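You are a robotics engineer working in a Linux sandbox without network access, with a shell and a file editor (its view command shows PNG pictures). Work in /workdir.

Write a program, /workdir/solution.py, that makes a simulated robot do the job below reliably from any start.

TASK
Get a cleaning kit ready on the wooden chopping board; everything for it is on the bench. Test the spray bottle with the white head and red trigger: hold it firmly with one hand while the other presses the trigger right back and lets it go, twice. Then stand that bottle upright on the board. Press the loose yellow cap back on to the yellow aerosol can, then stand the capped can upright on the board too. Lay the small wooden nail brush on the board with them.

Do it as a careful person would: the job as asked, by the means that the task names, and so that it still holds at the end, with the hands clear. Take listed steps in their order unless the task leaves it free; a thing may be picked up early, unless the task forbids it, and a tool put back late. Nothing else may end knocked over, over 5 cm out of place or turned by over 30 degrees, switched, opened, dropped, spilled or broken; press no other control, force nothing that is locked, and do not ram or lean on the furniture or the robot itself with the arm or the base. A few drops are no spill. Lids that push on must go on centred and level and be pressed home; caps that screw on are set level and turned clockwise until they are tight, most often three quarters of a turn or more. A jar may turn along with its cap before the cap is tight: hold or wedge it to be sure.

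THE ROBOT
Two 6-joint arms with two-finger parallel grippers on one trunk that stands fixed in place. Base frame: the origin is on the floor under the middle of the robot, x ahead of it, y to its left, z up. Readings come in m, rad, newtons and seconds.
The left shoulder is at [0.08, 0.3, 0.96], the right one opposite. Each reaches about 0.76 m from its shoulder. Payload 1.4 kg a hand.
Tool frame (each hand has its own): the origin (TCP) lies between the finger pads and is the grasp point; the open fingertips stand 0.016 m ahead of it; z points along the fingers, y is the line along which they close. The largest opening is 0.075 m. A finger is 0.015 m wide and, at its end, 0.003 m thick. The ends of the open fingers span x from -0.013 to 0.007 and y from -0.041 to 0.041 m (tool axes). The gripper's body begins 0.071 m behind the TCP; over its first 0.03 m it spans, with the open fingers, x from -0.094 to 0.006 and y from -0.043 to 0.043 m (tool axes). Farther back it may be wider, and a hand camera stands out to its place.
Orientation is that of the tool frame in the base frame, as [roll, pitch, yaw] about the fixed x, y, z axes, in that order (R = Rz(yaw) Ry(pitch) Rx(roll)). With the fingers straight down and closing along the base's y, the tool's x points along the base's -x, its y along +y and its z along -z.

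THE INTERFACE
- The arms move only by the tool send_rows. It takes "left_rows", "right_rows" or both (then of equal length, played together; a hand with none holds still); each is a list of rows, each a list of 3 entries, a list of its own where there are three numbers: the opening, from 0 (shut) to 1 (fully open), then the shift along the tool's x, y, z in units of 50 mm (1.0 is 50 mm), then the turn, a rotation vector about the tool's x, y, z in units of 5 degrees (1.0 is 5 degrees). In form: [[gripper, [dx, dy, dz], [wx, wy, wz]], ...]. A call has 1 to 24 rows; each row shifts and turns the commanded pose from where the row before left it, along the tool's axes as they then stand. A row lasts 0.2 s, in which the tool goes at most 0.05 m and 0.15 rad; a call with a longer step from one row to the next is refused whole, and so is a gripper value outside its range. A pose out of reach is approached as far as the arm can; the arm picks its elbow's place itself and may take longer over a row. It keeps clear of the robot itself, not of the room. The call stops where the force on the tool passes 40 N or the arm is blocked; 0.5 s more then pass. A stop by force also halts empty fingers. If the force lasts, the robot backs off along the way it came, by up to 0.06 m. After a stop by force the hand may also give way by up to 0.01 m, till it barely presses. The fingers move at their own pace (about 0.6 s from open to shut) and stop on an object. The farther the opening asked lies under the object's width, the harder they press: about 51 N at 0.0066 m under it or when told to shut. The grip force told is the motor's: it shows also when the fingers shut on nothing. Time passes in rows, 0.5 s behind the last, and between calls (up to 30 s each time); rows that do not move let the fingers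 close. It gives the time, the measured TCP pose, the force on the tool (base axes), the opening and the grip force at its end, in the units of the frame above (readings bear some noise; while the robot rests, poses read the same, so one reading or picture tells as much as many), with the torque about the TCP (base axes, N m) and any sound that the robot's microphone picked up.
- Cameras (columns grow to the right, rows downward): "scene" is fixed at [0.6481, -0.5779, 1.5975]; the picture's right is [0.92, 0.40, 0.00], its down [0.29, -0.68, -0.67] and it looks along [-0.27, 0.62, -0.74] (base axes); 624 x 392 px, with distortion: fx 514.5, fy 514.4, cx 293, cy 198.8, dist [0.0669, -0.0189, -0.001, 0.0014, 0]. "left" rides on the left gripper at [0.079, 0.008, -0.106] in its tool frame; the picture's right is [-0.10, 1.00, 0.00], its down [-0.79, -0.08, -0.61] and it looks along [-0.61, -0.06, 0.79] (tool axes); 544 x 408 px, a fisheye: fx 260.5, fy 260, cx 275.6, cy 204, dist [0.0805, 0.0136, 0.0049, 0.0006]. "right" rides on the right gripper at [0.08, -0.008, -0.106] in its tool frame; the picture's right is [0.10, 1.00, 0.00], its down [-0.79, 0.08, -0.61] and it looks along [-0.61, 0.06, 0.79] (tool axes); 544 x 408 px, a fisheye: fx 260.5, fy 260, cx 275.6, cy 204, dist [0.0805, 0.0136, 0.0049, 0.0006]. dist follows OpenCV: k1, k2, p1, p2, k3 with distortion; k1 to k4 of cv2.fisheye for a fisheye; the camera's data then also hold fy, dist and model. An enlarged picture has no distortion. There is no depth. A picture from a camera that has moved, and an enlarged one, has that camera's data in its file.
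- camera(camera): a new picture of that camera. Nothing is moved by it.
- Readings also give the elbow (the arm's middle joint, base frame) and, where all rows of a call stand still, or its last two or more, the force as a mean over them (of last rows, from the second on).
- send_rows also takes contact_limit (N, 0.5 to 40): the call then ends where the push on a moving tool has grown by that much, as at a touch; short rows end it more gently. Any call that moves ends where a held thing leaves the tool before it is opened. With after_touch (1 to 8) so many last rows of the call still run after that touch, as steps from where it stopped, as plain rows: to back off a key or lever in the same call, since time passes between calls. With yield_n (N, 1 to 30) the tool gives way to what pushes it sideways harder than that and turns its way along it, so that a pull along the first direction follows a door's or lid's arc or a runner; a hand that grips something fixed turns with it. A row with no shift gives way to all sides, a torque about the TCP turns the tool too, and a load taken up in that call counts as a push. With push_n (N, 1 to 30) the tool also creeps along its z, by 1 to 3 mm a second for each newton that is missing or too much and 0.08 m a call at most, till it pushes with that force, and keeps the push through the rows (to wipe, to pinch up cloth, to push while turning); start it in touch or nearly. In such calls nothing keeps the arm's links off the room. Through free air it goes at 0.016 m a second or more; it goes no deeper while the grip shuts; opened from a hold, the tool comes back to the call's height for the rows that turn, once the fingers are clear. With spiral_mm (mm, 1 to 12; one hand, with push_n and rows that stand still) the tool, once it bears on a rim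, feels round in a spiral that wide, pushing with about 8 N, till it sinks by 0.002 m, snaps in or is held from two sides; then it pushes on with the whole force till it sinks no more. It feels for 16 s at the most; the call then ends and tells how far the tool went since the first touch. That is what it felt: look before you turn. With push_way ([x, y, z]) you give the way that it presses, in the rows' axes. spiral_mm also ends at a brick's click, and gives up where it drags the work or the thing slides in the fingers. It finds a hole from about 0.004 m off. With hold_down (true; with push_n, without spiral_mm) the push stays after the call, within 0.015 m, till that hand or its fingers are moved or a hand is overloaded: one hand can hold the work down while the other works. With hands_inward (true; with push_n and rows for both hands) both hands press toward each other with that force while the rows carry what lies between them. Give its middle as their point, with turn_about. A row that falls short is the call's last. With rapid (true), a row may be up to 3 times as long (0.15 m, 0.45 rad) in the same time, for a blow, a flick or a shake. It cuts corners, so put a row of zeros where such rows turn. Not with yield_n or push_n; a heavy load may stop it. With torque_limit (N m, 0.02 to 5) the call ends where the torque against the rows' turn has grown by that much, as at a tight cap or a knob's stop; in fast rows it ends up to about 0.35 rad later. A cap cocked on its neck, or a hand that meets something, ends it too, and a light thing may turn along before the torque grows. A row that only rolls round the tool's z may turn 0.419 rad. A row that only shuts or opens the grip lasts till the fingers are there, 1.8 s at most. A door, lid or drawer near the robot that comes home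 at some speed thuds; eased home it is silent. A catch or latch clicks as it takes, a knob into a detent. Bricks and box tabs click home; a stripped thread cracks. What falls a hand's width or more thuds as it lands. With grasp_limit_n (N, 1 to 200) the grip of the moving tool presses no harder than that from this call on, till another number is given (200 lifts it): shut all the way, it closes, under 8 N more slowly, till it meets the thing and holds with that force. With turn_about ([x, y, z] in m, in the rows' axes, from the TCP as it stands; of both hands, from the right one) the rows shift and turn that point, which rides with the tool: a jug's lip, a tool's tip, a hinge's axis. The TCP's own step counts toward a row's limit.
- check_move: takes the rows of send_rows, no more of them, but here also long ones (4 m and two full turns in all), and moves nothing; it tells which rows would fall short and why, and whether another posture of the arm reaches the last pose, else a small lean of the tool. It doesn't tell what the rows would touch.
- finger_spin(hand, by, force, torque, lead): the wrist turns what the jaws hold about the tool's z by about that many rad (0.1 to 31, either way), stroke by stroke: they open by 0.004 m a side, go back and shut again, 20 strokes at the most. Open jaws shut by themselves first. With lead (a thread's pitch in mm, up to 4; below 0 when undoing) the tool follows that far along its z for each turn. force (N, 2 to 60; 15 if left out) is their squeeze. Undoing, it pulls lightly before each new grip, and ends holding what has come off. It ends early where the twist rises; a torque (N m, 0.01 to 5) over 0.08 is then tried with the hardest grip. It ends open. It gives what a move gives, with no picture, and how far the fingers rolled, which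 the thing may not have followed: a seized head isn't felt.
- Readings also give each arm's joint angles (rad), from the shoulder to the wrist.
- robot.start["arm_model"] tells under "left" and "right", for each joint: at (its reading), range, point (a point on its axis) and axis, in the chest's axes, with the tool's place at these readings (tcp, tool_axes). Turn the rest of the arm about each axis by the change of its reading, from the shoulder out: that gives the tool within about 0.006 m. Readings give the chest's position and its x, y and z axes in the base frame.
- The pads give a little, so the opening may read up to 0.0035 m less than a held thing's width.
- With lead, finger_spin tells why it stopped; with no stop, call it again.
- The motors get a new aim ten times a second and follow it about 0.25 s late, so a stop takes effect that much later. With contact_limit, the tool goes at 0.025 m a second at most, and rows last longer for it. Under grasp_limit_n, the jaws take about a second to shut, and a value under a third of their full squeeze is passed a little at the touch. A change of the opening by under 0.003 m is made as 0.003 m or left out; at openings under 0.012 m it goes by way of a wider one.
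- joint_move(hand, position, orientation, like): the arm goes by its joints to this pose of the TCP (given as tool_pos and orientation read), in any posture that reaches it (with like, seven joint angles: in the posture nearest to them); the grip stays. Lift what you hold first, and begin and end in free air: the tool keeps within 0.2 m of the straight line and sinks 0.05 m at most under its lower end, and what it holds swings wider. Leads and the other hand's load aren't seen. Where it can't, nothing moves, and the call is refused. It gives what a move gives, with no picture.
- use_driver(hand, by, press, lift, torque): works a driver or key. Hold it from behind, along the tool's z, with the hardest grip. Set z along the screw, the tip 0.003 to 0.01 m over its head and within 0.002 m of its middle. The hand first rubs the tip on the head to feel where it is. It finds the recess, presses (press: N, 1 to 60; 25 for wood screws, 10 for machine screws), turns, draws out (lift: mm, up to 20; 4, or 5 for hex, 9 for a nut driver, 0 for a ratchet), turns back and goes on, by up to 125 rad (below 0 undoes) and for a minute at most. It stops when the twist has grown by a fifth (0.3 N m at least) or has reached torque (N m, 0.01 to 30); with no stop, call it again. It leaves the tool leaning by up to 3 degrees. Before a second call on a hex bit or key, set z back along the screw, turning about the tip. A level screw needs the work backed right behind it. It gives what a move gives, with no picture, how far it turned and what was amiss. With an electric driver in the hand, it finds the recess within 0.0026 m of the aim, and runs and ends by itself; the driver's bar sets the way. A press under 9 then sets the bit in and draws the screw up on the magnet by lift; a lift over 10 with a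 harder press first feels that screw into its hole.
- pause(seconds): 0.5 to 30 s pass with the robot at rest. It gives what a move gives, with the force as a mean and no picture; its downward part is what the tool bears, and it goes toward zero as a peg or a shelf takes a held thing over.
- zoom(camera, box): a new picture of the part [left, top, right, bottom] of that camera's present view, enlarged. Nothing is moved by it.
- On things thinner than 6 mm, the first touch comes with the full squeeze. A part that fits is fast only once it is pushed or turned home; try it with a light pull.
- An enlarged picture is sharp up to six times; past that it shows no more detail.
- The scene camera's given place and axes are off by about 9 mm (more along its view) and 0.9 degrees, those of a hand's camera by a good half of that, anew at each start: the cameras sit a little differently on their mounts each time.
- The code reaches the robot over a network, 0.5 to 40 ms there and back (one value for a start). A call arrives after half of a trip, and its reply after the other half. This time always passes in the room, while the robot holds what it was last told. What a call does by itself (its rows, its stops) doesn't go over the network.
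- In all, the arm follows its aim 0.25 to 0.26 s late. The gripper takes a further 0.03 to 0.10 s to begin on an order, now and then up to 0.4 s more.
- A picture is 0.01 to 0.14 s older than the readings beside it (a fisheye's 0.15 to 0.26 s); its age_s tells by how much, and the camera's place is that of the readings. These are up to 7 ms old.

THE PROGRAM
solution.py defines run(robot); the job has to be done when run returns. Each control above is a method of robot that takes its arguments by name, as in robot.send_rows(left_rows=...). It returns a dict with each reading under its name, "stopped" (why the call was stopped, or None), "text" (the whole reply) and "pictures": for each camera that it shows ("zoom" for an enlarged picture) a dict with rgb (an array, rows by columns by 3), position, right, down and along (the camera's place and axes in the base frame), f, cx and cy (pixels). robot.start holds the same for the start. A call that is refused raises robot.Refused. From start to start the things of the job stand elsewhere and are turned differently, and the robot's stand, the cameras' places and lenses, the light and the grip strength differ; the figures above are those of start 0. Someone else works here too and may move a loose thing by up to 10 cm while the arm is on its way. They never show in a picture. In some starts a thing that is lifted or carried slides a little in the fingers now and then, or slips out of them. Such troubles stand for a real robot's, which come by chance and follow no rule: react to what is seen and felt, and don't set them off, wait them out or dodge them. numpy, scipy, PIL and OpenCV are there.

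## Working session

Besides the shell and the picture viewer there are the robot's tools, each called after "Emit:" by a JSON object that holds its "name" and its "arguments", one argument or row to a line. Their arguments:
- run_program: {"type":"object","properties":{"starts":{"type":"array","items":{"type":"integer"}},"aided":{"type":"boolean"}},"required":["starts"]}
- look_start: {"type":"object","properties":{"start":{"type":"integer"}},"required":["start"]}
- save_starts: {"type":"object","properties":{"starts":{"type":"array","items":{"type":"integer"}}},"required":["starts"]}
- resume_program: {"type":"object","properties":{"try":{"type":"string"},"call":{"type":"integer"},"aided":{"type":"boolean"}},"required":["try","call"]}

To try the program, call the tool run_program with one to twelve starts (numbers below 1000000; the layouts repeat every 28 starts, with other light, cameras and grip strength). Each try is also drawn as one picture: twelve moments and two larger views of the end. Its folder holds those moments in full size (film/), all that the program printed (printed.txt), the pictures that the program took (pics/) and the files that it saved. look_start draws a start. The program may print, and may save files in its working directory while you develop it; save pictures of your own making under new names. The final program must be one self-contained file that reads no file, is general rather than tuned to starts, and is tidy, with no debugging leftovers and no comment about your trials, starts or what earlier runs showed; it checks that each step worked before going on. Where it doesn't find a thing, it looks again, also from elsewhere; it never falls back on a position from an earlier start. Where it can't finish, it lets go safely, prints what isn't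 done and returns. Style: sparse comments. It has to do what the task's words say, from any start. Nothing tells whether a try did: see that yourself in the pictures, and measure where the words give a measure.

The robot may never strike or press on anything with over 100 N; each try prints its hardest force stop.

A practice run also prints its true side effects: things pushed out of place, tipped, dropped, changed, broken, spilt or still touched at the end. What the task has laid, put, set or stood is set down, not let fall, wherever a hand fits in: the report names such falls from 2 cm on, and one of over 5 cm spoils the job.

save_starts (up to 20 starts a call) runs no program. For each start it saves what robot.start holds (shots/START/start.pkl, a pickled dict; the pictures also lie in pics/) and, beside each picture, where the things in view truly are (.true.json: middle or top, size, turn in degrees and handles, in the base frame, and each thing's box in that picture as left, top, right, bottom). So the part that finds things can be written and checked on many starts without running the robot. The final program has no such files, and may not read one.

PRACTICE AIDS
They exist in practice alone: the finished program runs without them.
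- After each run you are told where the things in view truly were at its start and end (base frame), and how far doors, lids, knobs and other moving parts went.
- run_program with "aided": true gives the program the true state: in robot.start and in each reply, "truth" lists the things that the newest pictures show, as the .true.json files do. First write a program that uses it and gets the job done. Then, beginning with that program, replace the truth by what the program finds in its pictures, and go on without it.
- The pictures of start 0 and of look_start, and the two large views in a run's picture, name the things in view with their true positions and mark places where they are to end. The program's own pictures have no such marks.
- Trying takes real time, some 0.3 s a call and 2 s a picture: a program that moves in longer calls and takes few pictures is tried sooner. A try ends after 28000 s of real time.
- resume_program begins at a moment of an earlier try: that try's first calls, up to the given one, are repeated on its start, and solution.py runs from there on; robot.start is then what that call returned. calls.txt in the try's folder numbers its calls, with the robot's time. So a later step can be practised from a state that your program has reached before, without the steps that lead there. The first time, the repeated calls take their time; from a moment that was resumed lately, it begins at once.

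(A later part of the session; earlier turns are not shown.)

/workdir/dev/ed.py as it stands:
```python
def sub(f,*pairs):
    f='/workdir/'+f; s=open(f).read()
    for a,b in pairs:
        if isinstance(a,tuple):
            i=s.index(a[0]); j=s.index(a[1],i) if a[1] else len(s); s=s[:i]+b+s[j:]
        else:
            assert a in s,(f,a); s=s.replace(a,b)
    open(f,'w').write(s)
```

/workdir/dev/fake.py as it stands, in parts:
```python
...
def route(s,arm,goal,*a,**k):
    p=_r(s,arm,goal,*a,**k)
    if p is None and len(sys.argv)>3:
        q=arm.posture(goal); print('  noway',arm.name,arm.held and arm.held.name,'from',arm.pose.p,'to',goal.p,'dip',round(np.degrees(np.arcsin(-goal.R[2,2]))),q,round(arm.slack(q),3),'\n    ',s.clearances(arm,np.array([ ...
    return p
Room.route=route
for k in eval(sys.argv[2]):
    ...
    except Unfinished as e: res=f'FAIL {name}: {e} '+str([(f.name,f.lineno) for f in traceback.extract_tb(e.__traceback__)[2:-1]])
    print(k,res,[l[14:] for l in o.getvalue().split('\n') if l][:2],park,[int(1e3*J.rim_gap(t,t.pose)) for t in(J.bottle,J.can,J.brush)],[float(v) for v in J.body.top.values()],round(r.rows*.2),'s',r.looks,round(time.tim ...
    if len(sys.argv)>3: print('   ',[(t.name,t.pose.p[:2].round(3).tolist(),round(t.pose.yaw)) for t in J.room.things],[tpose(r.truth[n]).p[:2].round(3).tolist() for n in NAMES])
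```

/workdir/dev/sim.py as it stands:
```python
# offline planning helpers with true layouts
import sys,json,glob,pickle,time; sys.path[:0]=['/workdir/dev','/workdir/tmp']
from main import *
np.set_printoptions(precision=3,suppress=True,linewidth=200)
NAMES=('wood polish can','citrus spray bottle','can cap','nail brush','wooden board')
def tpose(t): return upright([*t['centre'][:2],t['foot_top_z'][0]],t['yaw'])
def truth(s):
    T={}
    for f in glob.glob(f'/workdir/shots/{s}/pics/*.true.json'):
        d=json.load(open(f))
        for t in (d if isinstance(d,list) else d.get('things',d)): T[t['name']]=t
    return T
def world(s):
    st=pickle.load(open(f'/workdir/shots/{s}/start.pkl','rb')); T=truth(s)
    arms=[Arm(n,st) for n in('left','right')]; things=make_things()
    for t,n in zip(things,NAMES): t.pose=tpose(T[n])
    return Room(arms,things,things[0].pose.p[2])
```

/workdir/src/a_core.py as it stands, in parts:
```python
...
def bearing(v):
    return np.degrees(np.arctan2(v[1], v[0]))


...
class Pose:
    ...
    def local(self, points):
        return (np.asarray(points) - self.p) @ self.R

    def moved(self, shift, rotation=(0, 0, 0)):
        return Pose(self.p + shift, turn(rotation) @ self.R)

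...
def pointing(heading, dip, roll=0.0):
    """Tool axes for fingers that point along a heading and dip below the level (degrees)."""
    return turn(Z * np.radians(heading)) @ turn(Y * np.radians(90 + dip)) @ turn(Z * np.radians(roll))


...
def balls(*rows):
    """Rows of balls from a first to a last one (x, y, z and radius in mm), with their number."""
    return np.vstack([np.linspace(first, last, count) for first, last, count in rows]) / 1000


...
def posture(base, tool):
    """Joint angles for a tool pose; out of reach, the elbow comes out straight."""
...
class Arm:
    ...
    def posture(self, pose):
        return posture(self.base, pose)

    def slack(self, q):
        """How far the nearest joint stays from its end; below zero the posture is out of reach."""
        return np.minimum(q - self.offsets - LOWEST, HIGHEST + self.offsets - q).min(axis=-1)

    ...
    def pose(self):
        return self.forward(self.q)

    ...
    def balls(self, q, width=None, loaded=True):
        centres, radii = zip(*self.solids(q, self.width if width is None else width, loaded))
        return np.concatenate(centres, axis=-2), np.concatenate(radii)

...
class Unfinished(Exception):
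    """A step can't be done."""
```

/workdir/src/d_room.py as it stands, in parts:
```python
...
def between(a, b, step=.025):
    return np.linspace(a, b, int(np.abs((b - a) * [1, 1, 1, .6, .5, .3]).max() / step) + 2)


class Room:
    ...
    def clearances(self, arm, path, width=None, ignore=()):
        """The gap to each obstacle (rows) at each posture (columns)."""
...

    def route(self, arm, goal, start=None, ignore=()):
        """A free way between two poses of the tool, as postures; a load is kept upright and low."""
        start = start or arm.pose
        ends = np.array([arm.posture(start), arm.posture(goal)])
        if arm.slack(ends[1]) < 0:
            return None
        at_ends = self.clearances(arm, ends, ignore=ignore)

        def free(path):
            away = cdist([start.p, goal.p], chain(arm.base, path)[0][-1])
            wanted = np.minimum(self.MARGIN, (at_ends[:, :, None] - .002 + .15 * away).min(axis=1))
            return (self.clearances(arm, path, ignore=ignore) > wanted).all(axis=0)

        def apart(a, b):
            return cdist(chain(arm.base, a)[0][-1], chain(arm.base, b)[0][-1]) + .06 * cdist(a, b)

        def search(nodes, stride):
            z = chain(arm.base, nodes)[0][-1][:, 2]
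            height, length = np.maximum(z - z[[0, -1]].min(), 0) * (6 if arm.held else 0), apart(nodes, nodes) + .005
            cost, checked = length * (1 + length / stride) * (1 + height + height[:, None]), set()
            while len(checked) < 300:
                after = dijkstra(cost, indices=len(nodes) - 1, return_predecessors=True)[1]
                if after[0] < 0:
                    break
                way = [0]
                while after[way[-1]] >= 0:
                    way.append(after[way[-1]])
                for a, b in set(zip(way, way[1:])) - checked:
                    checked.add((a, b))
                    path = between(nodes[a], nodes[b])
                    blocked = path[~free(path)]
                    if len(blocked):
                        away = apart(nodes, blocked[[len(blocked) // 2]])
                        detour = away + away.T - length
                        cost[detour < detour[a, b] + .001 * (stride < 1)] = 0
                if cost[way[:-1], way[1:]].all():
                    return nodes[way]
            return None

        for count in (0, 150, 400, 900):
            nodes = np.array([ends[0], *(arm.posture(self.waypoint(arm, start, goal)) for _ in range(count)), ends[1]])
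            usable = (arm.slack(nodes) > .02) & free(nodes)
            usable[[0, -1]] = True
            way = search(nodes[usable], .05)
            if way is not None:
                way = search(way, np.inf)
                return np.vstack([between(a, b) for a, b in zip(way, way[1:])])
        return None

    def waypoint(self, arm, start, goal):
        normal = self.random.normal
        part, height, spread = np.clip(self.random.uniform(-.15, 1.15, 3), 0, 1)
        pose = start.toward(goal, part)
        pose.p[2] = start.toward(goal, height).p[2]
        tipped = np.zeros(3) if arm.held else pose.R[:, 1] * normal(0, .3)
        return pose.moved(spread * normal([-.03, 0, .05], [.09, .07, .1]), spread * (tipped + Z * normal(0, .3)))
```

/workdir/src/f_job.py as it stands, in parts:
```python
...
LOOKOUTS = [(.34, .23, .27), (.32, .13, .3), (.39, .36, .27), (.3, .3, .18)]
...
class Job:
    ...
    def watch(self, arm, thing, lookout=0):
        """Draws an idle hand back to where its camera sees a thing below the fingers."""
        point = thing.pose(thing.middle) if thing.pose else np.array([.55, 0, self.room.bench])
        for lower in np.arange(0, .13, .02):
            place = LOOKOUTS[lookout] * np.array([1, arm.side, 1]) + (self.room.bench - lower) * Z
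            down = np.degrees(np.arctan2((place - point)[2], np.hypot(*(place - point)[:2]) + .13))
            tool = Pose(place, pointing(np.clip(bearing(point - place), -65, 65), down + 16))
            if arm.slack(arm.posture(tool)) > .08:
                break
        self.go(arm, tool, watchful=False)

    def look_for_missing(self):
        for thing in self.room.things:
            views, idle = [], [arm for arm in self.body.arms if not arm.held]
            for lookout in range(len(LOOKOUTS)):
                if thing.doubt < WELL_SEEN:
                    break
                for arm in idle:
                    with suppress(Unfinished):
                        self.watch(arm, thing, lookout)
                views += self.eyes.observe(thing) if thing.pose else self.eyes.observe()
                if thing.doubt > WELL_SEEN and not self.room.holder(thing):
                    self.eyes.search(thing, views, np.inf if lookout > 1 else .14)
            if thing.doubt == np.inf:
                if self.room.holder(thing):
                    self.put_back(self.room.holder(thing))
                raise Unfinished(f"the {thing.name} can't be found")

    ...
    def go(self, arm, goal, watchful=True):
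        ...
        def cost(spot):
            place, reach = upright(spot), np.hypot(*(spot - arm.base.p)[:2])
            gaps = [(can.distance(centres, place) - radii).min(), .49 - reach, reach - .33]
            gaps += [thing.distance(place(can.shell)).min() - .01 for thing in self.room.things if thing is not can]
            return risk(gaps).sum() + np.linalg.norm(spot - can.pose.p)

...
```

```bash
cd /workdir && cat > tmp/e1.py <<'E'
from ed import sub
sub('src/d_room.py',('cost[detour < detour[a, b]','cost[detour <= detour[a, b]'))
sub('dev/fake.py',('''    return p
Room''','''    if p is not None:
        c=s.clearances(arm,p); GAP.append((round(1e3*c.min()),sys._getframe(2).f_code.co_name,arm.name,int(c.min(axis=1).argmin()),int(c.min(axis=0).argmin()),len(p)))
    return p
GAP=[]
Room'''),("r.looks,round(time.time()-t))","r.looks,round(time.time()-t),min(GAP)); GAP.clear()"))
E
dev/py tmp/e1.py; dev/fk 0; grep -c "Trying" runs/022*/out.txt; for s in 85 86 101 109 104; do grep -E "Trying|!!|seat_cap<cap_can: \| CAN" runs/022_start$s/out.txt | cut -c1-150 | head -20; echo; done
```

```text
0 ok [] [-0.107 -0.22 ] [21, 22, 29] [0.06, 0.05, 0.25, 0.0] 174 s 46 6 (-1, 'test_bottle', 'left', 6, 62, 63)
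1 ok [] [-0.099 -0.219] [21, 22, 27] [0.12, 0.05, 0.25, 0.05] 173 s 44 7 (-1, 'test_bottle', 'left', 6, 63, 64)
2 ok [] [-0.069 -0.212] [20, 23, 23] [0.06, 0.05, 0.25, 0.0] 175 s 46 6 (-1, 'test_bottle', 'left', 6, 64, 65)
3 ok [] [-0.103 -0.19 ] [19, 21, 31] [0.05, 0.05, 0.25, 0.05] 170 s 43 7 (-1, 'test_bottle', 'left', 6, 62, 63)
4 ok [] [-0.099 -0.225] [25, 21, 26] [0.06, 0.05, 0.25, 0.04] 172 s 44 6 (-1, 'test_bottle', 'left', 6, 64, 65)
5 ok [] [-0.106 -0.218] [20, 22, 30] [0.05, 0.05, 0.26, 0.05] 176 s 47 6 (-1, 'test_bottle', 'left', 6, 60, 61)
6 ok [] [-0.106 -0.22 ] [23, 20, 29] [0.05, 0.05, 0.25, 0.0] 179 s 47 6 (-1, 'test_bottle', 'left', 6, 62, 63)
7 ok [] [-0.103 -0.201] [24, 19, 24] [0.06, 0.05, 0.25, 0.05] 172 s 45 6 (-1, 'test_bottle', 'left', 6, 59, 60)
8 ok [] [-0.108 -0.222] [27, 21, 19] [0.12, 0.05, 0.25, 0.05] 175 s 45 6 (-1, 'test_bottle', 'left', 6, 62, 63)
9 ok [] [-0.101 -0.22 ] [22, 18, 24] [0.06, 0.05, 0.25, 0.05] 169 s 43 6 (-1, 'test_bottle', 'left', 6, 64, 65)
10 ok [] [-0.097 -0.221] [23, 22, 28] [0.06, 0.05, 0.26, 0.0] 171 s 45 6 (-1, 'test_bottle', 'left', 6, 64, 65)
14 ok [] [-0.095 -0.222] [22, 23, 21] [0.07, 0.05, 0.25, 0.05] 171 s 44 7 (-1, 'test_bottle', 'left', 6, 65, 66)
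15 ok [] [-0.044 -0.203] [25, 18, 18] [0.08, 0.05, 0.27, 0.05] 178 s 46 6 (-34, 'set_down', 'right', 4, 47, 48)
16 ok [] [-0.075 -0.209] [23, 23, 25] [0.07, 0.05, 0.25, 0.0] 169 s 43 7 (-1, 'test_bottle', 'left', 6, 64, 65)
17 ok [] [-0.102 -0.22 ] [22, 19, 19] [0.05, 0.05, 0.25, 0.0] 176 s 46 6 (-1, 'test_bottle', 'left', 6, 62, 63)
Traceback (most recent call last):
  File "/workdir/dev/fake.py", line 52, in <module>
    J.persist(step)
    ~~~~~~~~~^^^^^^
  File "/workdir/dev/main.py", line 1117, in persist
    return step()
  File "/workdir/dev/main.py", line 1108, in <lambda>
    ("stand the can on the board", lambda: self.put_on_board(self.can, self.brush)),
                                           ~~~~~~~~~~~~~~~~~^^^^^^^^^^^^^^^^^^^^^^
  File "/workdir/dev/main.py", line 1350, in put_on_board
    arm = self.take(thing, self.board.pose(BOARD_TOP * Z))
  File "/workdir/dev/main.py", line 1249, in take
    self.go(arm, (thing.pose @ hold).back(STAND_OFF))
    ~~~~~~~^^^^^^^^^^^^^^^^^^^^^^^^^^^^^^^^^^^^^^^^^^
  File "/workdir/dev/main.py", line 1186, in go
    path = self.room.route(arm, goal)
  File "/workdir/dev/fake.py", line 39, in route
    p=_r(s,arm,goal,*a,**k)
  File "/workdir/dev/main.py", line 812, in route
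    return np.vstack([between(a, b) for a, b in zip(way, way[1:])])
                                                         ~~~^^^^
TypeError: 'NoneType' object is not subscriptable
runs/022_start101/out.txt:1
runs/022_start102/out.txt:7
runs/022_start104/out.txt:8
runs/022_start109/out.txt:3
runs/022_start82/out.txt:7
runs/022_start84/out.txt:7
runs/022_start85/out.txt:2
runs/022_start86/out.txt:2
runs/022_start87/out.txt:7
runs/022_start88/out.txt:7
runs/022_start89/out.txt:7
Trying again: the spray bottle has moved.
Trying again: the cap has moved.
   !! 121 ['heard: click']
   !! 123 ['heard: click']
  177 seat_cap<cap_can: | CAN s0.56 n239 d1.9 m4 e[1 1 -1] | CAP* s0.90 n103 d0.9 m1 e[2 1 -2]  (tle 0.65/244 ush 0.00/0 ard 0.42/18)
  183 seat_cap<cap_can: | CAN s0.50 n217 d2.1 m0 e[1 1 -1] | CAP* s0.75 n82 d1.0 m1 e[2 1 -2]  (tle 0.65/245 ush 0.00/0 ard 0.46/18)
  189 seat_cap<cap_can: | CAN s0.46 n179 d2.2 m2 e[1 2 -1] | CAP* s0.86 n82 d1.0 m2 e[2 1 -2] tilt 0/1  (tle 0.63/244 ush 0.00/0 ard 0.44/18)
  196 seat_cap<cap_can: | CAN s0.79 n146 d2.4 m0 e[1 1 -0] | CAP s0.89 n122 d0.8 m2 e[2 1 -2]  (tle 0.65/244 ush 0.00/0 ard 0.45/18)
   !! 206 ['heard: snap']

Trying again: the cap has moved.
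Trying again: the cap has moved.
   !! 149 ['heard: click']
   !! 151 ['heard: click']
  210 seat_cap<cap_can: | CAN s0.48 n240 d2.0 m3 e[-2 0 0] | CAP* s0.84 n92 d1.3 m3 e[-1 7 1] tilt 1/1  (tle 0.72/246 ush 0.00/0 ard 0.42/32)
  215 seat_cap<cap_can: | CAN s0.54 n216 d2.2 m5 e[1 4 0] | CAP* s0.82 n68 d1.3 m4 e[3 5 0] tilt 0/1  (tle 0.72/246 ush 0.00/0 ard 0.42/32)
  223 seat_cap<cap_can: | CAN s0.51 n182 d2.3 m1 e[2 5 1] | CAP* s0.85 n72 d1.3 m1 e[3 4 -0] tilt 0/2  (tle 0.71/246 ush 0.00/0 ard 0.42/32)
  230 seat_cap<cap_can: | CAN s0.70 n159 d2.6 m1 e[1 5 1] | CAP s0.83 n120 d0.9 m1 e[3 4 0]  (tle 0.72/246 ush 0.00/0 ard 0.42/32)
   !! 240 ['heard: snap']

   !! 113 ['heard: click']
   !! 115 ['heard: click']
Trying again: the cap isn't seen well.
  201 seat_cap<cap_can: | CAN s0.67 n237 d1.8 m1 e[3 3 -2] | CAP* s0.86 n103 d0.9 m2 e[3 2 -3] tilt 1/1  (tle 0.79/248 ush 0.00/0 ard 0.74/40)
  207 seat_cap<cap_can: | CAN s0.61 n211 d2.1 m3 e[1 2 -1] | CAP* s0.77 n78 d0.9 m2 e[3 2 -2] tilt 1/1  (tle 0.78/248 ush 0.00/0 ard 0.75/41)
  214 seat_cap<cap_can: | CAN s0.55 n170 d2.1 m2 e[0 1 -1] | CAP* s0.88 n78 d0.9 m1 e[1 2 -2] tilt 0/1  (tle 0.78/248 ush 0.00/0 ard 0.71/36)
  219 seat_cap<cap_can: | CAN s0.65 n162 d2.1 m1 e[0 2 -0] | CAP* s0.87 n77 d0.9 m1 e[1 3 -2]  (tle 0.78/248 ush 0.00/0 ard 0.71/36)
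  224 seat_cap<cap_can: | CAN s0.68 n157 d2.1 m0 e[0 2 -0] | CAP* s0.87 n77 d0.9 m1 e[2 3 -2] tilt 0/1  (tle 0.79/248 ush 0.00/0 ard 0.72/37)
  231 seat_cap<cap_can: | CAN s0.80 n140 d2.3 m0 e[0 2 -0] | CAP s0.90 n120 d0.7 m1 e[1 2 -1]  (tle 0.66/252 ush 0.00/0 ard 0.62/69)
   !! 240 ['heard: snap']

Trying again: the can has moved.
   !! 55 ['stopped in row 7 (right hand): the held thing left the tool; the commanded pose is now the measured one']
Trying again: the can slipped out of the fingers.
Trying again: the cap has moved.
   !! 159 ['heard: click']
   !! 161 ['heard: click']
  216 seat_cap<cap_can: | CAN s0.64 n244 d1.9 m2 e[2 2 -2] | CAP* s0.87 n79 d1.0 m2 e[2 2 -2] tilt 1/0  (tle 0.63/271 ush 0.00/0 ard 0.61/33)
  222 seat_cap<cap_can: | CAN s0.52 n221 d2.1 m1 e[0 2 -2] | CAP* s0.87 n78 d1.0 m2 e[1 2 -2] tilt 0/1  (tle 0.61/271 ush 0.00/0 ard 0.62/32)
  227 seat_cap<cap_can: | CAN s0.48 n183 d2.1 m1 e[-0 2 -1] | CAP* s0.87 n78 d1.0 m1 e[1 2 -3] tilt 0/1  (tle 0.62/271 ush 0.00/0 ard 0.59/32)
  234 seat_cap<cap_can: | CAN s0.68 n151 d2.3 m1 e[-1 3 -1] | CAP s0.90 n120 d0.7 m1 e[1 2 -2]  (tle 0.61/271 ush 0.00/0 ard 0.61/32)
   !! 243 ['heard: snap']

Trying again: the cap has moved.
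   !! 120 ['heard: click']
   !! 122 ['heard: click']
   !! 148 ['heard: thud, thud, thud']
Trying again: the cap isn't seen well.
Trying again: the can can't be found.
Trying again: the can can't be found.
Trying again: the can can't be found.
Trying again: the can can't be found.
Trying again: the can can't be found.
Trying again: the can can't be found.
Traceback (most recent call last):
  File "/workdir/dev/fake.py", line 52, in <module>
    J.persist(step)
    ~~~~~~~~~^^^^^^
  File "/workdir/dev/main.py", line 1117, in persist
    return step()
  File "/workdir/dev/main.py", line 1395, in test_bottle
    self.make_way()
    ~~~~~~~~~~~~~^^
  File "/workdir/dev/main.py", line 1389, in make_way
    arm = self.take(can, spot)
  File "/workdir/dev/main.py", line 1249, in take
    self.go(arm, (thing.pose @ hold).back(STAND_OFF))
    ~~~~~~~^^^^^^^^^^^^^^^^^^^^^^^^^^^^^^^^^^^^^^^^^^
  File "/workdir/dev/main.py", line 1186, in go
    path = self.room.route(arm, goal)
  File "/workdir/dev/fake.py", line 39, in route
    p=_r(s,arm,goal,*a,**k)
  File "/workdir/dev/main.py", line 812, in route
    return np.vstack([between(a, b) for a, b in zip(way, way[1:])])
                                                         ~~~^^^^
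TypeError: 'NoneType' object is not subscriptable
```

```bash
cd /workdir && cat > tmp/e1.py <<'E'
from ed import sub
sub('src/d_room.py',(('            cost, checked = length','            return None\n\n        for count'),
'''            cost, proven = length * (1 + length / stride) * (1 + height + height[:, None]), np.eye(len(z), dtype=bool)
            for _ in range(150):
                after = dijkstra(cost, indices=len(nodes) - 1, return_predecessors=True)[1]
                if after[0] < 0:
                    break
                way = [0]
                while after[way[-1]] >= 0:
                    way.append(after[way[-1]])
                for a, b in [edge for edge in zip(way, way[1:]) if not proven[edge]]:
                    path = between(nodes[a], nodes[b])
                    blocked = path[~free(path)]
                    proven[a, b] = proven[b, a] = not len(blocked)
                    if len(blocked):
                        away = apart(nodes, blocked[[len(blocked) // 2]])
                        cost[(away + away.T < length - .004) & ~proven] = cost[a, b] = cost[b, a] = 0
                if proven[way[:-1], way[1:]].all():
                    return nodes[way]
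'''))
sub('src/f_job.py',
('''        for lower in np.arange(0, .13, .02):
            place = LOOKOUTS[lookout] * np.array([1, arm.side, 1]) + (self.room.bench - lower) * Z
''','''        ahead, aside, height = LOOKOUTS[lookout]
        aside = aside if lookout else np.clip(arm.side * point[1] + .15, aside, .4)
        for lower in np.arange(0, .13, .02):
            place = np.array([ahead, arm.side * aside, self.room.bench + height - lower])
'''))
sub('dev/fake.py',('if p is not None:','if p is not None and not (arm.side>0 and sys._getframe(2).f_code.co_name=="test_bottle"):'))
E
dev/py tmp/e1.py; dev/fk 0; grep -B3 -A8 "isn't seen" runs/022_start101/out.txt | cut -c1-200;  grep -B3 -A12 "the can has moved" runs/022_start109/out.txt | cut -c1-200
```

```text
0 ok [] [-0.107 -0.22 ] [21, 22, 29] [0.06, 0.05, 0.25, 0.0] 174 s 46 6 (1, 'watch', 'left', 6, 0, 62)
1 ok [] [-0.099 -0.219] [21, 22, 27] [0.12, 0.05, 0.25, 0.05] 171 s 44 7 (1, 'watch', 'left', 6, 0, 69)
14 ok [] [-0.095 -0.222] [22, 23, 21] [0.07, 0.05, 0.25, 0.05] 171 s 44 7 (1, 'watch', 'left', 6, 0, 68)
15 ok [] [-0.044 -0.203] [25, 18, 18] [0.08, 0.05, 0.27, 0.05] 178 s 46 6 (1, 'watch', 'left', 6, 0, 66)
16 ok [] [-0.075 -0.209] [23, 23, 25] [0.07, 0.05, 0.25, 0.0] 168 s 43 7 (1, 'watch', 'left', 6, 0, 67)
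17 ok [] [-0.102 -0.22 ] [22, 19, 19] [0.05, 0.05, 0.25, 0.0] 173 s 45 6 (1, 'watch', 'left', 6, 0, 68)
Traceback (most recent call last):
  File "/workdir/dev/fake.py", line 52, in <module>
    J.persist(step)
    ~~~~~~~~~^^^^^^
  File "/workdir/dev/main.py", line 1116, in persist
    return step()
  File "/workdir/dev/main.py", line 1428, in cap_can
    self.seat_cap()
    ~~~~~~~~~~~~~^^
  File "/workdir/dev/main.py", line 1444, in seat_cap
    self.go(arm, over_can(.252))
    ~~~~~~~^^^^^^^^^^^^^^^^^^^^^
  File "/workdir/dev/main.py", line 1187, in go
    path = self.room.route(arm, goal)
  File "/workdir/dev/fake.py", line 39, in route
    p=_r(s,arm,goal,*a,**k)
  File "/workdir/dev/main.py", line 811, in route
    return np.vstack([between(a, b) for a, b in zip(way, way[1:])])
                                                         ~~~^^^^
TypeError: 'NoneType' object is not subscriptable
  147 go<take<seat_cap<cap_can:  (can 0.48/85 tle 0.73/402 cap 0.01/104 ush 0.29/41 ard 0.86/168)
      search cap (0.14,) False  e[21 210 -1]
  152 take<seat_cap<cap_can: | CAP s-0.02 n122 dinf m0 e[21 210 -1]  (can 0.63/247 tle 0.68/553 ush 0.39/43 ard 0.87/171)
Trying again: the cap isn't seen well.
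      search cap (0.14,) False  e[21 210 -1]
  158 look_for_missing<recover: | CAP s-0.01 n122 dinf m0 e[21 210 -1]  (can 0.58/513 tle 0.56/474 ush 0.73/74 ard 0.84/238)
      search cap (0.14,) False  e[21 210 -1]
      search cap (0.14,) False  e[21 210 -1]
  164 look_for_missing<recover: | CAP s-0.04 n122 dinf m0 e[21 210 -1]  (can 0.62/455 tle 0.68/584 ush 0.43/29 ard 0.87/205)
      search cap (0.14,) False  e[21 210 -1]
      search cap (0.14,) False  e[21 210 -1]
  170 look_for_missing<recover: | CAP s-0.01 n124 dinf m0 e[21 210 -1]  (can 0.59/397 tle 0.44/503 ush 0.71/106 ard 0.79/341)
  44 take<make_way<test_bottle: | CAN s0.62 n101 d1.9 m1 e[2 0 -2]  (tle 0.62/84 cap 0.00/0 ush 0.36/22 ard 0.80/110)
  50 take<make_way<test_bottle: | CAN* s0.71 n245 d1.9 m3 e[1 -0 -1] tilt 1/1  (tle 0.62/427 cap 0.59/28 ush 0.45/14 ard 0.87/208)
  54 go<set_down<make_way<test_bottle: | CAN* s0.63 n214 d1.8 m52 e[1 1 -3] tilt 7/7  (tle 0.67/382 cap 0.06/2 ush 0.00/0 ard 0.75/160)
Trying again: the can has moved.
   !! 55 ['stopped in row 7 (right hand): the held thing left the tool; the commanded pose is now the measured one']
Trying again: the can slipped out of the fingers.
      search can (0.14,) True [-0.011 -0.063  0.   ] e[-0 -1 -2]
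  64 look_for_missing<recover: | CAN s-0.03 n494 d6.4 m64 e[-0 -1 -2]  (tle 0.64/379 cap 0.01/23 ush 0.67/76 ard 0.83/285)
      search can (0.14,) True [-0.  0. -0.] e[-0 -1 -2]
  68 go<take<make_way<test_bottle:  (can 0.62/478 tle 0.55/299 cap -0.01/15 ush 0.78/76 ard 0.82/279)
  72 take<make_way<test_bottle: | CAN s0.72 n433 d1.8 m2 e[1 1 -2]  (tle 0.68/329 cap 0.00/0 ush 0.00/0 ard 0.79/213)
  75 take<make_way<test_bottle: | CAN s0.65 n91 d2.0 m1 e[2 1 -2]  (tle 0.65/36 cap 0.00/0 ush 0.00/0 ard 0.75/88)
  81 take<make_way<test_bottle: | CAN* s0.77 n209 d2.1 m1 e[1 1 -1] tilt 1/1  (tle 0.65/294 cap 0.00/0 ush 0.00/0 ard 0.68/169)
      search cap (0.14,) False  e[-17 139 -2]
  87 go<set_down<make_way<test_bottle: | CAN* s0.61 n208 d2.3 m1 e[1 2 -3] tilt 1/1  (tle 0.56/545 cap -0.00/93 ush 0.00/0 ard 0.72/116)
      search cap (0.14,) True [ 0.02  -0.171  0.   ] e[-7 11 -2]Traceback (most recent call last):
  File "/workdir/dev/fake.py", line 52, in <module>
    J.persist(step)
    ~~~~~~~~~^^^^^^
  File "/workdir/dev/main.py", line 1116, in persist
    return step()
  File "/workdir/dev/main.py", line 1107, in <lambda>
    ("stand the can on the board", lambda: self.put_on_board(self.can, self.brush)),
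                                           ~~~~~~~~~~~~~~~~~^^^^^^^^^^^^^^^^^^^^^^
  File "/workdir/dev/main.py", line 1351, in put_on_board
    arm = self.take(thing, self.board.pose(BOARD_TOP * Z))
  File "/workdir/dev/main.py", line 1250, in take
    self.go(arm, (thing.pose @ hold).back(STAND_OFF))
    ~~~~~~~^^^^^^^^^^^^^^^^^^^^^^^^^^^^^^^^^^^^^^^^^^
  File "/workdir/dev/main.py", line 1187, in go
    path = self.room.route(arm, goal)
  File "/workdir/dev/fake.py", line 39, in route
    p=_r(s,arm,goal,*a,**k)
  File "/workdir/dev/main.py", line 811, in route
    return np.vstack([between(a, b) for a, b in zip(way, way[1:])])
                                                         ~~~^^^^
TypeError: 'NoneType' object is not subscriptable
```

```bash
cd /workdir && cat > tmp/e1.py <<'E'
from ed import sub
sub('src/d_room.py',('def search(nodes, stride):','def search(nodes, stride, linked=False):'),
('''            cost, proven = length * (1 + length / stride) * (1 + height + height[:, None]), np.eye(len(z), dtype=bool)
''','''            cost = length * (1 + length / stride) * (1 + height + height[:, None])
            proven = np.abs(np.subtract(*np.indices(cost.shape))) == linked
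'''),('way = search(way, np.inf)','way = search(way, np.inf, linked=True)'),
('(0, 150, 400, 900)','(0, 300, 600, 1000)'),('(6 if arm.held else 0)','(12 if arm.held else 0)'),
(('        tipped = np.zeros(3)',''),'''        shift, tipped = normal([-.03, 0, .05], [.09, .07, .1]), pose.R[:, 1] * normal(0, .3)
        if arm.held:
            shift[2], tipped = shift[2] * self.random.random() ** 2, 0
        return pose.moved(spread * shift, spread * (tipped + Z * normal(0, .3)))
'''))
sub('dev/fake.py',('c=s.clearances(arm,p);','c=s.clearances(arm,p); c=c+(c[:,:1]<.003)*(c>=c[:,:1]-.002);'))
E
dev/py tmp/e1.py; dev/fk 0
```

```text
0 ok [] [-0.107 -0.22 ] [21, 24, 24] [0.05, 0.05, 0.25, 0.04] 174 s 46 7 (9, 'take', 'right', 1, 0, 41)
1 ok [] [-0.099 -0.219] [20, 20, 27] [0.05, 0.05, 0.25, 0.05] 172 s 45 8 (5, 'take', 'right', 0, 0, 34)
2 ok [] [-0.069 -0.212] [22, 20, 19] [0.05, 0.05, 0.25, 0.05] 170 s 43 8 (7, 'take', 'right', 0, 0, 27)
3 ok [] [-0.103 -0.19 ] [20, 24, 24] [0.06, 0.05, 0.25, 0.05] 173 s 44 8 (17, 'watch', 'right', 5, 0, 49)
4 ok [] [-0.099 -0.225] [22, 17, 25] [0.05, 0.05, 0.25, 0.04] 172 s 44 7 (10, 'take', 'right', 0, 0, 35)
5 ok [] [-0.106 -0.218] [21, 21, 36] [0.05, 0.05, 0.25, 0.05] 172 s 44 7 (17, 'take', 'right', 0, 0, 38)
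6 ok [] [-0.106 -0.22 ] [24, 23, 32] [0.05, 0.05, 0.26, 0.0] 176 s 46 7 (10, 'take', 'right', 0, 0, 31)
7 ok [] [-0.103 -0.201] [23, 18, 23] [0.05, 0.05, 0.25, 0.05] 172 s 45 7 (16, 'take', 'right', 0, 0, 37)
8 ok [] [-0.108 -0.222] [26, 21, 23] [0.05, 0.05, 0.25, 0.05] 174 s 45 8 (4, 'take', 'right', 0, 0, 31)
9 ok [] [-0.101 -0.22 ] [18, 25, 24] [0.05, 0.05, 0.25, 0.05] 171 s 43 7 (10, 'watch', 'left', 4, 0, 27)
10 ok [] [-0.097 -0.221] [23, 22, 27] [0.05, 0.05, 0.25, 0.0] 171 s 45 7 (11, 'take', 'right', 1, 0, 54)
11 ok [] [-0.104 -0.224] [23, 22, 24] [0.05, 0.05, 0.25, 0.0] 173 s 46 8 (13, 'take', 'right', 0, 0, 61)
12 ok [] [-0.102 -0.227] [25, 22, 25] [0.05, 0.05, 0.25, 0.05] 169 s 43 7 (6, 'take', 'right', 0, 0, 41)
13 ok [] [-0.101 -0.19 ] [23, 21, 24] [0.05, 0.05, 0.25, 0.0] 174 s 46 7 (18, 'set_down', 'right', 2, 18, 33)
14 ok [] [-0.095 -0.222] [28, 17, 23] [0.05, 0.05, 0.25, 0.0] 176 s 46 7 (6, 'take', 'right', 3, 0, 60)
15 ok [] [-0.044 -0.203] [21, 19, 19] [0.05, 0.05, 0.25, 0.04] 180 s 48 8 (-24, 'watch', 'left', 6, 12, 13)
16 ok [] [-0.075 -0.209] [25, 21, 20] [0.05, 0.05, 0.25, 0.05] 174 s 45 7 (14, 'take', 'right', 0, 0, 39)
17 ok [] [-0.102 -0.22 ] [23, 20, 18] [0.05, 0.05, 0.25, 0.0] 172 s 44 7 (7, 'watch', 'left', 5, 0, 30)
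18 ok [] [-0.102 -0.197] [21, 25, 19] [0.05, 0.0, 0.25, 0.05] 171 s 45 7 (13, 'take', 'right', 0, 0, 41)
19 ok [] [-0.102 -0.219] [25, 19, 31] [0.05, 0.05, 0.25, 0.0] 172 s 45 7 (13, 'take', 'right', 0, 0, 31)
20 ok [] [-0.094 -0.221] [24, 20, 20] [0.05, 0.05, 0.26, 0.05] 179 s 47 7 (3, 'watch', 'left', 0, 0, 27)
21 ok [] [-0.107 -0.21 ] [22, 20, 19] [0.05, 0.05, 0.25, 0.0] 172 s 45 7 (11, 'watch', 'left', 1, 0, 18)
22 ok [] [-0.093 -0.225] [23, 19, 23] [0.05, 0.05, 0.25, 0.05] 175 s 46 7 (6, 'take', 'right', 0, 0, 39)
23 ok [] [-0.105 -0.217] [25, 20, 20] [0.05, 0.05, 0.25, 0.05] 173 s 44 7 (15, 'set_down', 'right', 1, 45, 46)
24 ok [] [-0.1   -0.216] [23, 21, 22] [0.05, 0.05, 0.25, 0.05] 178 s 44 7 (4, 'take', 'right', 0, 0, 35)
25 ok [] [-0.104 -0.229] [23, 19, 22] [0.05, 0.05, 0.25, 0.05] 171 s 43 7 (13, 'take', 'right', 0, 0, 35)
26 ok [] [-0.106 -0.207] [22, 20, 25] [0.05, 0.05, 0.25, 0.05] 172 s 44 7 (6, 'take', 'right', 0, 0, 31)
27 ok [] [-0.086 -0.22 ] [19, 22, 21] [0.05, 0.05, 0.25, 0.05] 174 s 46 7 (13, 'take', 'right', 3, 0, 48)
```

```bash
cd /workdir && cat > tmp/e1.py <<'E'
from ed import sub
sub('src/f_job.py',(('        for lower in np.arange(0, .13','    def look_for_missing'),
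'''        for out, lower in product(np.arange(0, .16, .05), np.arange(0, .13, .02)):
            place = np.array([ahead, arm.side * (aside + out), self.room.bench + height - lower])
            down = np.degrees(np.arctan2((place - point)[2], np.hypot(*(place - point)[:2]) + .13))
            tool = Pose(place, pointing(np.clip(bearing(point - place), -65, 65), down + 16))
            if arm.slack(arm.posture(tool)) > .08 and self.room.clearances(arm, arm.posture(tool)).min() > .005:
                return self.go(arm, tool, watchful=False)
        raise Unfinished(f"the {arm.name} hand has nowhere to look from")

'''))
sub('src/d_room.py',('''        if arm.slack(ends[1]) < 0:
            return None
        at_ends = self.clearances(arm, ends, ignore=ignore)
''','''        at_ends = self.clearances(arm, ends)
        if arm.slack(ends[1]) < 0 or at_ends[:, 1].min() < -.012:
            return None
'''),('def route(self, arm, goal, start=None, ignore=()):','def route(self, arm, goal):'),('start = start or arm.pose','start = arm.pose'),
('A free way between two poses of the tool','A free way for the tool to a pose'),
('self.clearances(arm, path, ignore=ignore)','self.clearances(arm, path)'))
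sub('dev/fake.py',("        c=s.clearances(arm,p);","        b,r=arm.balls(p); z=b[...,2]-r-s.bench; i=np.unravel_index(z.argmin(),z.shape)\n        if z.min()<.012 and len(sys.argv)>3: print('low',arm.name,i,b[i],z.min(),p[i[0]],J.eyes.edge.local(b[i])[0],file=sys.stderr)\n        c=s.clearances(arm,p);"))
E
dev/py tmp/e1.py; dev/py dev/fake.py 0 '[8,15,20,24]' v 2>&1 | cut -c1-200
```

```text
low left (np.int64(0), np.int64(50)) [0.393 0.26  0.871] 0.003779294639798092 [-0.005  0.471  1.626  1.044  0.006  0.006] -0.055896004191967635
low right (np.int64(0), np.int64(57)) [ 0.4   -0.339  0.871] 0.003973321085200432 [-0.001  0.471  1.626  1.047  0.006 -0.005] -0.059420803492899375
low left (np.int64(0), np.int64(40)) [0.399 0.336 0.872] 0.0032283103190899887 [-0.007  0.468  1.625  1.052 -0.007  0.004] -0.047047187822297505
low right (np.int64(0), np.int64(50)) [ 0.304 -0.338  0.872] 0.0027615130252568454 [ 0.001  0.139  2.062  0.931  0.008 -0.005] -0.0949562393949788
low left (np.int64(0), np.int64(50)) [0.393 0.262 0.871] 0.004131901104148739 [0.    0.47  1.626 1.044 0.007 0.004] -0.04779452080039065
low right (np.int64(0), np.int64(40)) [ 0.4   -0.264  0.871] 0.003955100957746538 [-0.006  0.471  1.626  1.047 -0.009 -0.004] -0.06898184752682034
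8 ok [] [-0.108 -0.222] [26, 21, 23] [0.05, 0.05, 0.25, 0.05] 174 s 45 8 (4, 'take', 'right', 0, 0, 31)
    [('can', [0.542, 0.049], -162), ('spray bottle', [0.591, 0.12], 5), ('nail brush', [0.558, 0.225], 8), ('board', [0.57, 0.134], -83)] [[0.559, -0.067], [0.614, -0.146], [0.53, -0.228], [0.563, 0.3
15 ok [] [-0.044 -0.203] [21, 19, 19] [0.05, 0.05, 0.25, 0.04] 180 s 48 7 (8, 'watch', 'left', 1, 0, 21)
    [('can', [0.411, 0.152], 93), ('spray bottle', [0.55, 0.144], -1), ('nail brush', [0.456, 0.24], 161), ('board', [0.487, 0.191], -3)] [[0.426, -0.136], [0.525, -0.16], [0.434, -0.234], [0.497, 0.3
20 ok [] [-0.094 -0.221] [24, 20, 20] [0.05, 0.05, 0.26, 0.05] 179 s 47 7 (3, 'watch', 'left', 0, 0, 27)
    [('can', [0.472, -0.032], -106), ('spray bottle', [0.549, 0.028], 29), ('nail brush', [0.504, 0.116], -61), ('board', [0.525, 0.042], 80)] [[0.474, -0.157], [0.569, -0.176], [0.478, -0.251], [0.50
24 ok [] [-0.1   -0.216] [23, 21, 22] [0.05, 0.05, 0.25, 0.05] 178 s 44 7 (4, 'take', 'right', 0, 0, 35)
    [('can', [0.477, 0.057], -143), ('spray bottle', [0.617, 0.078], 27), ('nail brush', [0.543, 0.136], 144), ('board', [0.552, 0.107], -172)] [[0.486, -0.117], [0.619, -0.109], [0.537, -0.193], [0.5
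```

```bash
cd /workdir && cat > tmp/e1.py <<'E'
from ed import sub
sub('src/f_job.py',('''                return self.go(arm, tool, watchful=False)
        raise Unfinished(f"the {arm.name} hand has nowhere to look from")
''','''                self.go(arm, tool, watchful=False)
                return
'''))
E
dev/py tmp/e1.py; dev/fk 0 | awk '{print $1,$2,$3,$(NF-5),$(NF-4),$(NF-2)}' | tr '\n' ';'; df -h /workdir | tail -1
```

```text
0 ok [] (9, 'take', 1,;1 ok [] (5, 'take', 0,;2 ok [] (7, 'take', 0,;3 ok [] (17, 'watch', 5,;4 ok [] (10, 'take', 0,;5 ok [] (17, 'take', 0,;6 ok [] (10, 'take', 0,;7 ok [] (16, 'take', 0,;8 ok [] (4, 'take', 0,;9 ok [] (10, 'watch', 4,;10 ok [] (11, 'take', 1,;11 ok [] (13, 'take', 0,;12 ok [] (6, 'take', 0,;13 ok [] (18, 'set_down', 2,;14 ok [] (6, 'take', 3,;15 ok [] (8, 'watch', 1,;16 ok [] (14, 'take', 0,;17 ok [] (7, 'watch', 5,;18 ok [] (13, 'take', 0,;19 ok [] (13, 'take', 0,;20 ok [] (3, 'watch', 0,;21 ok [] (11, 'watch', 1,;22 ok [] (6, 'take', 0,;23 ok [] (15, 'set_down', 1,;24 ok [] (4, 'take', 0,;25 ok [] (13, 'take', 0,;26 ok [] (6, 'take', 0,;27 ok [] (13, 'take', 3,;/dev/vda        252G  9.1G   73G  12% /
```

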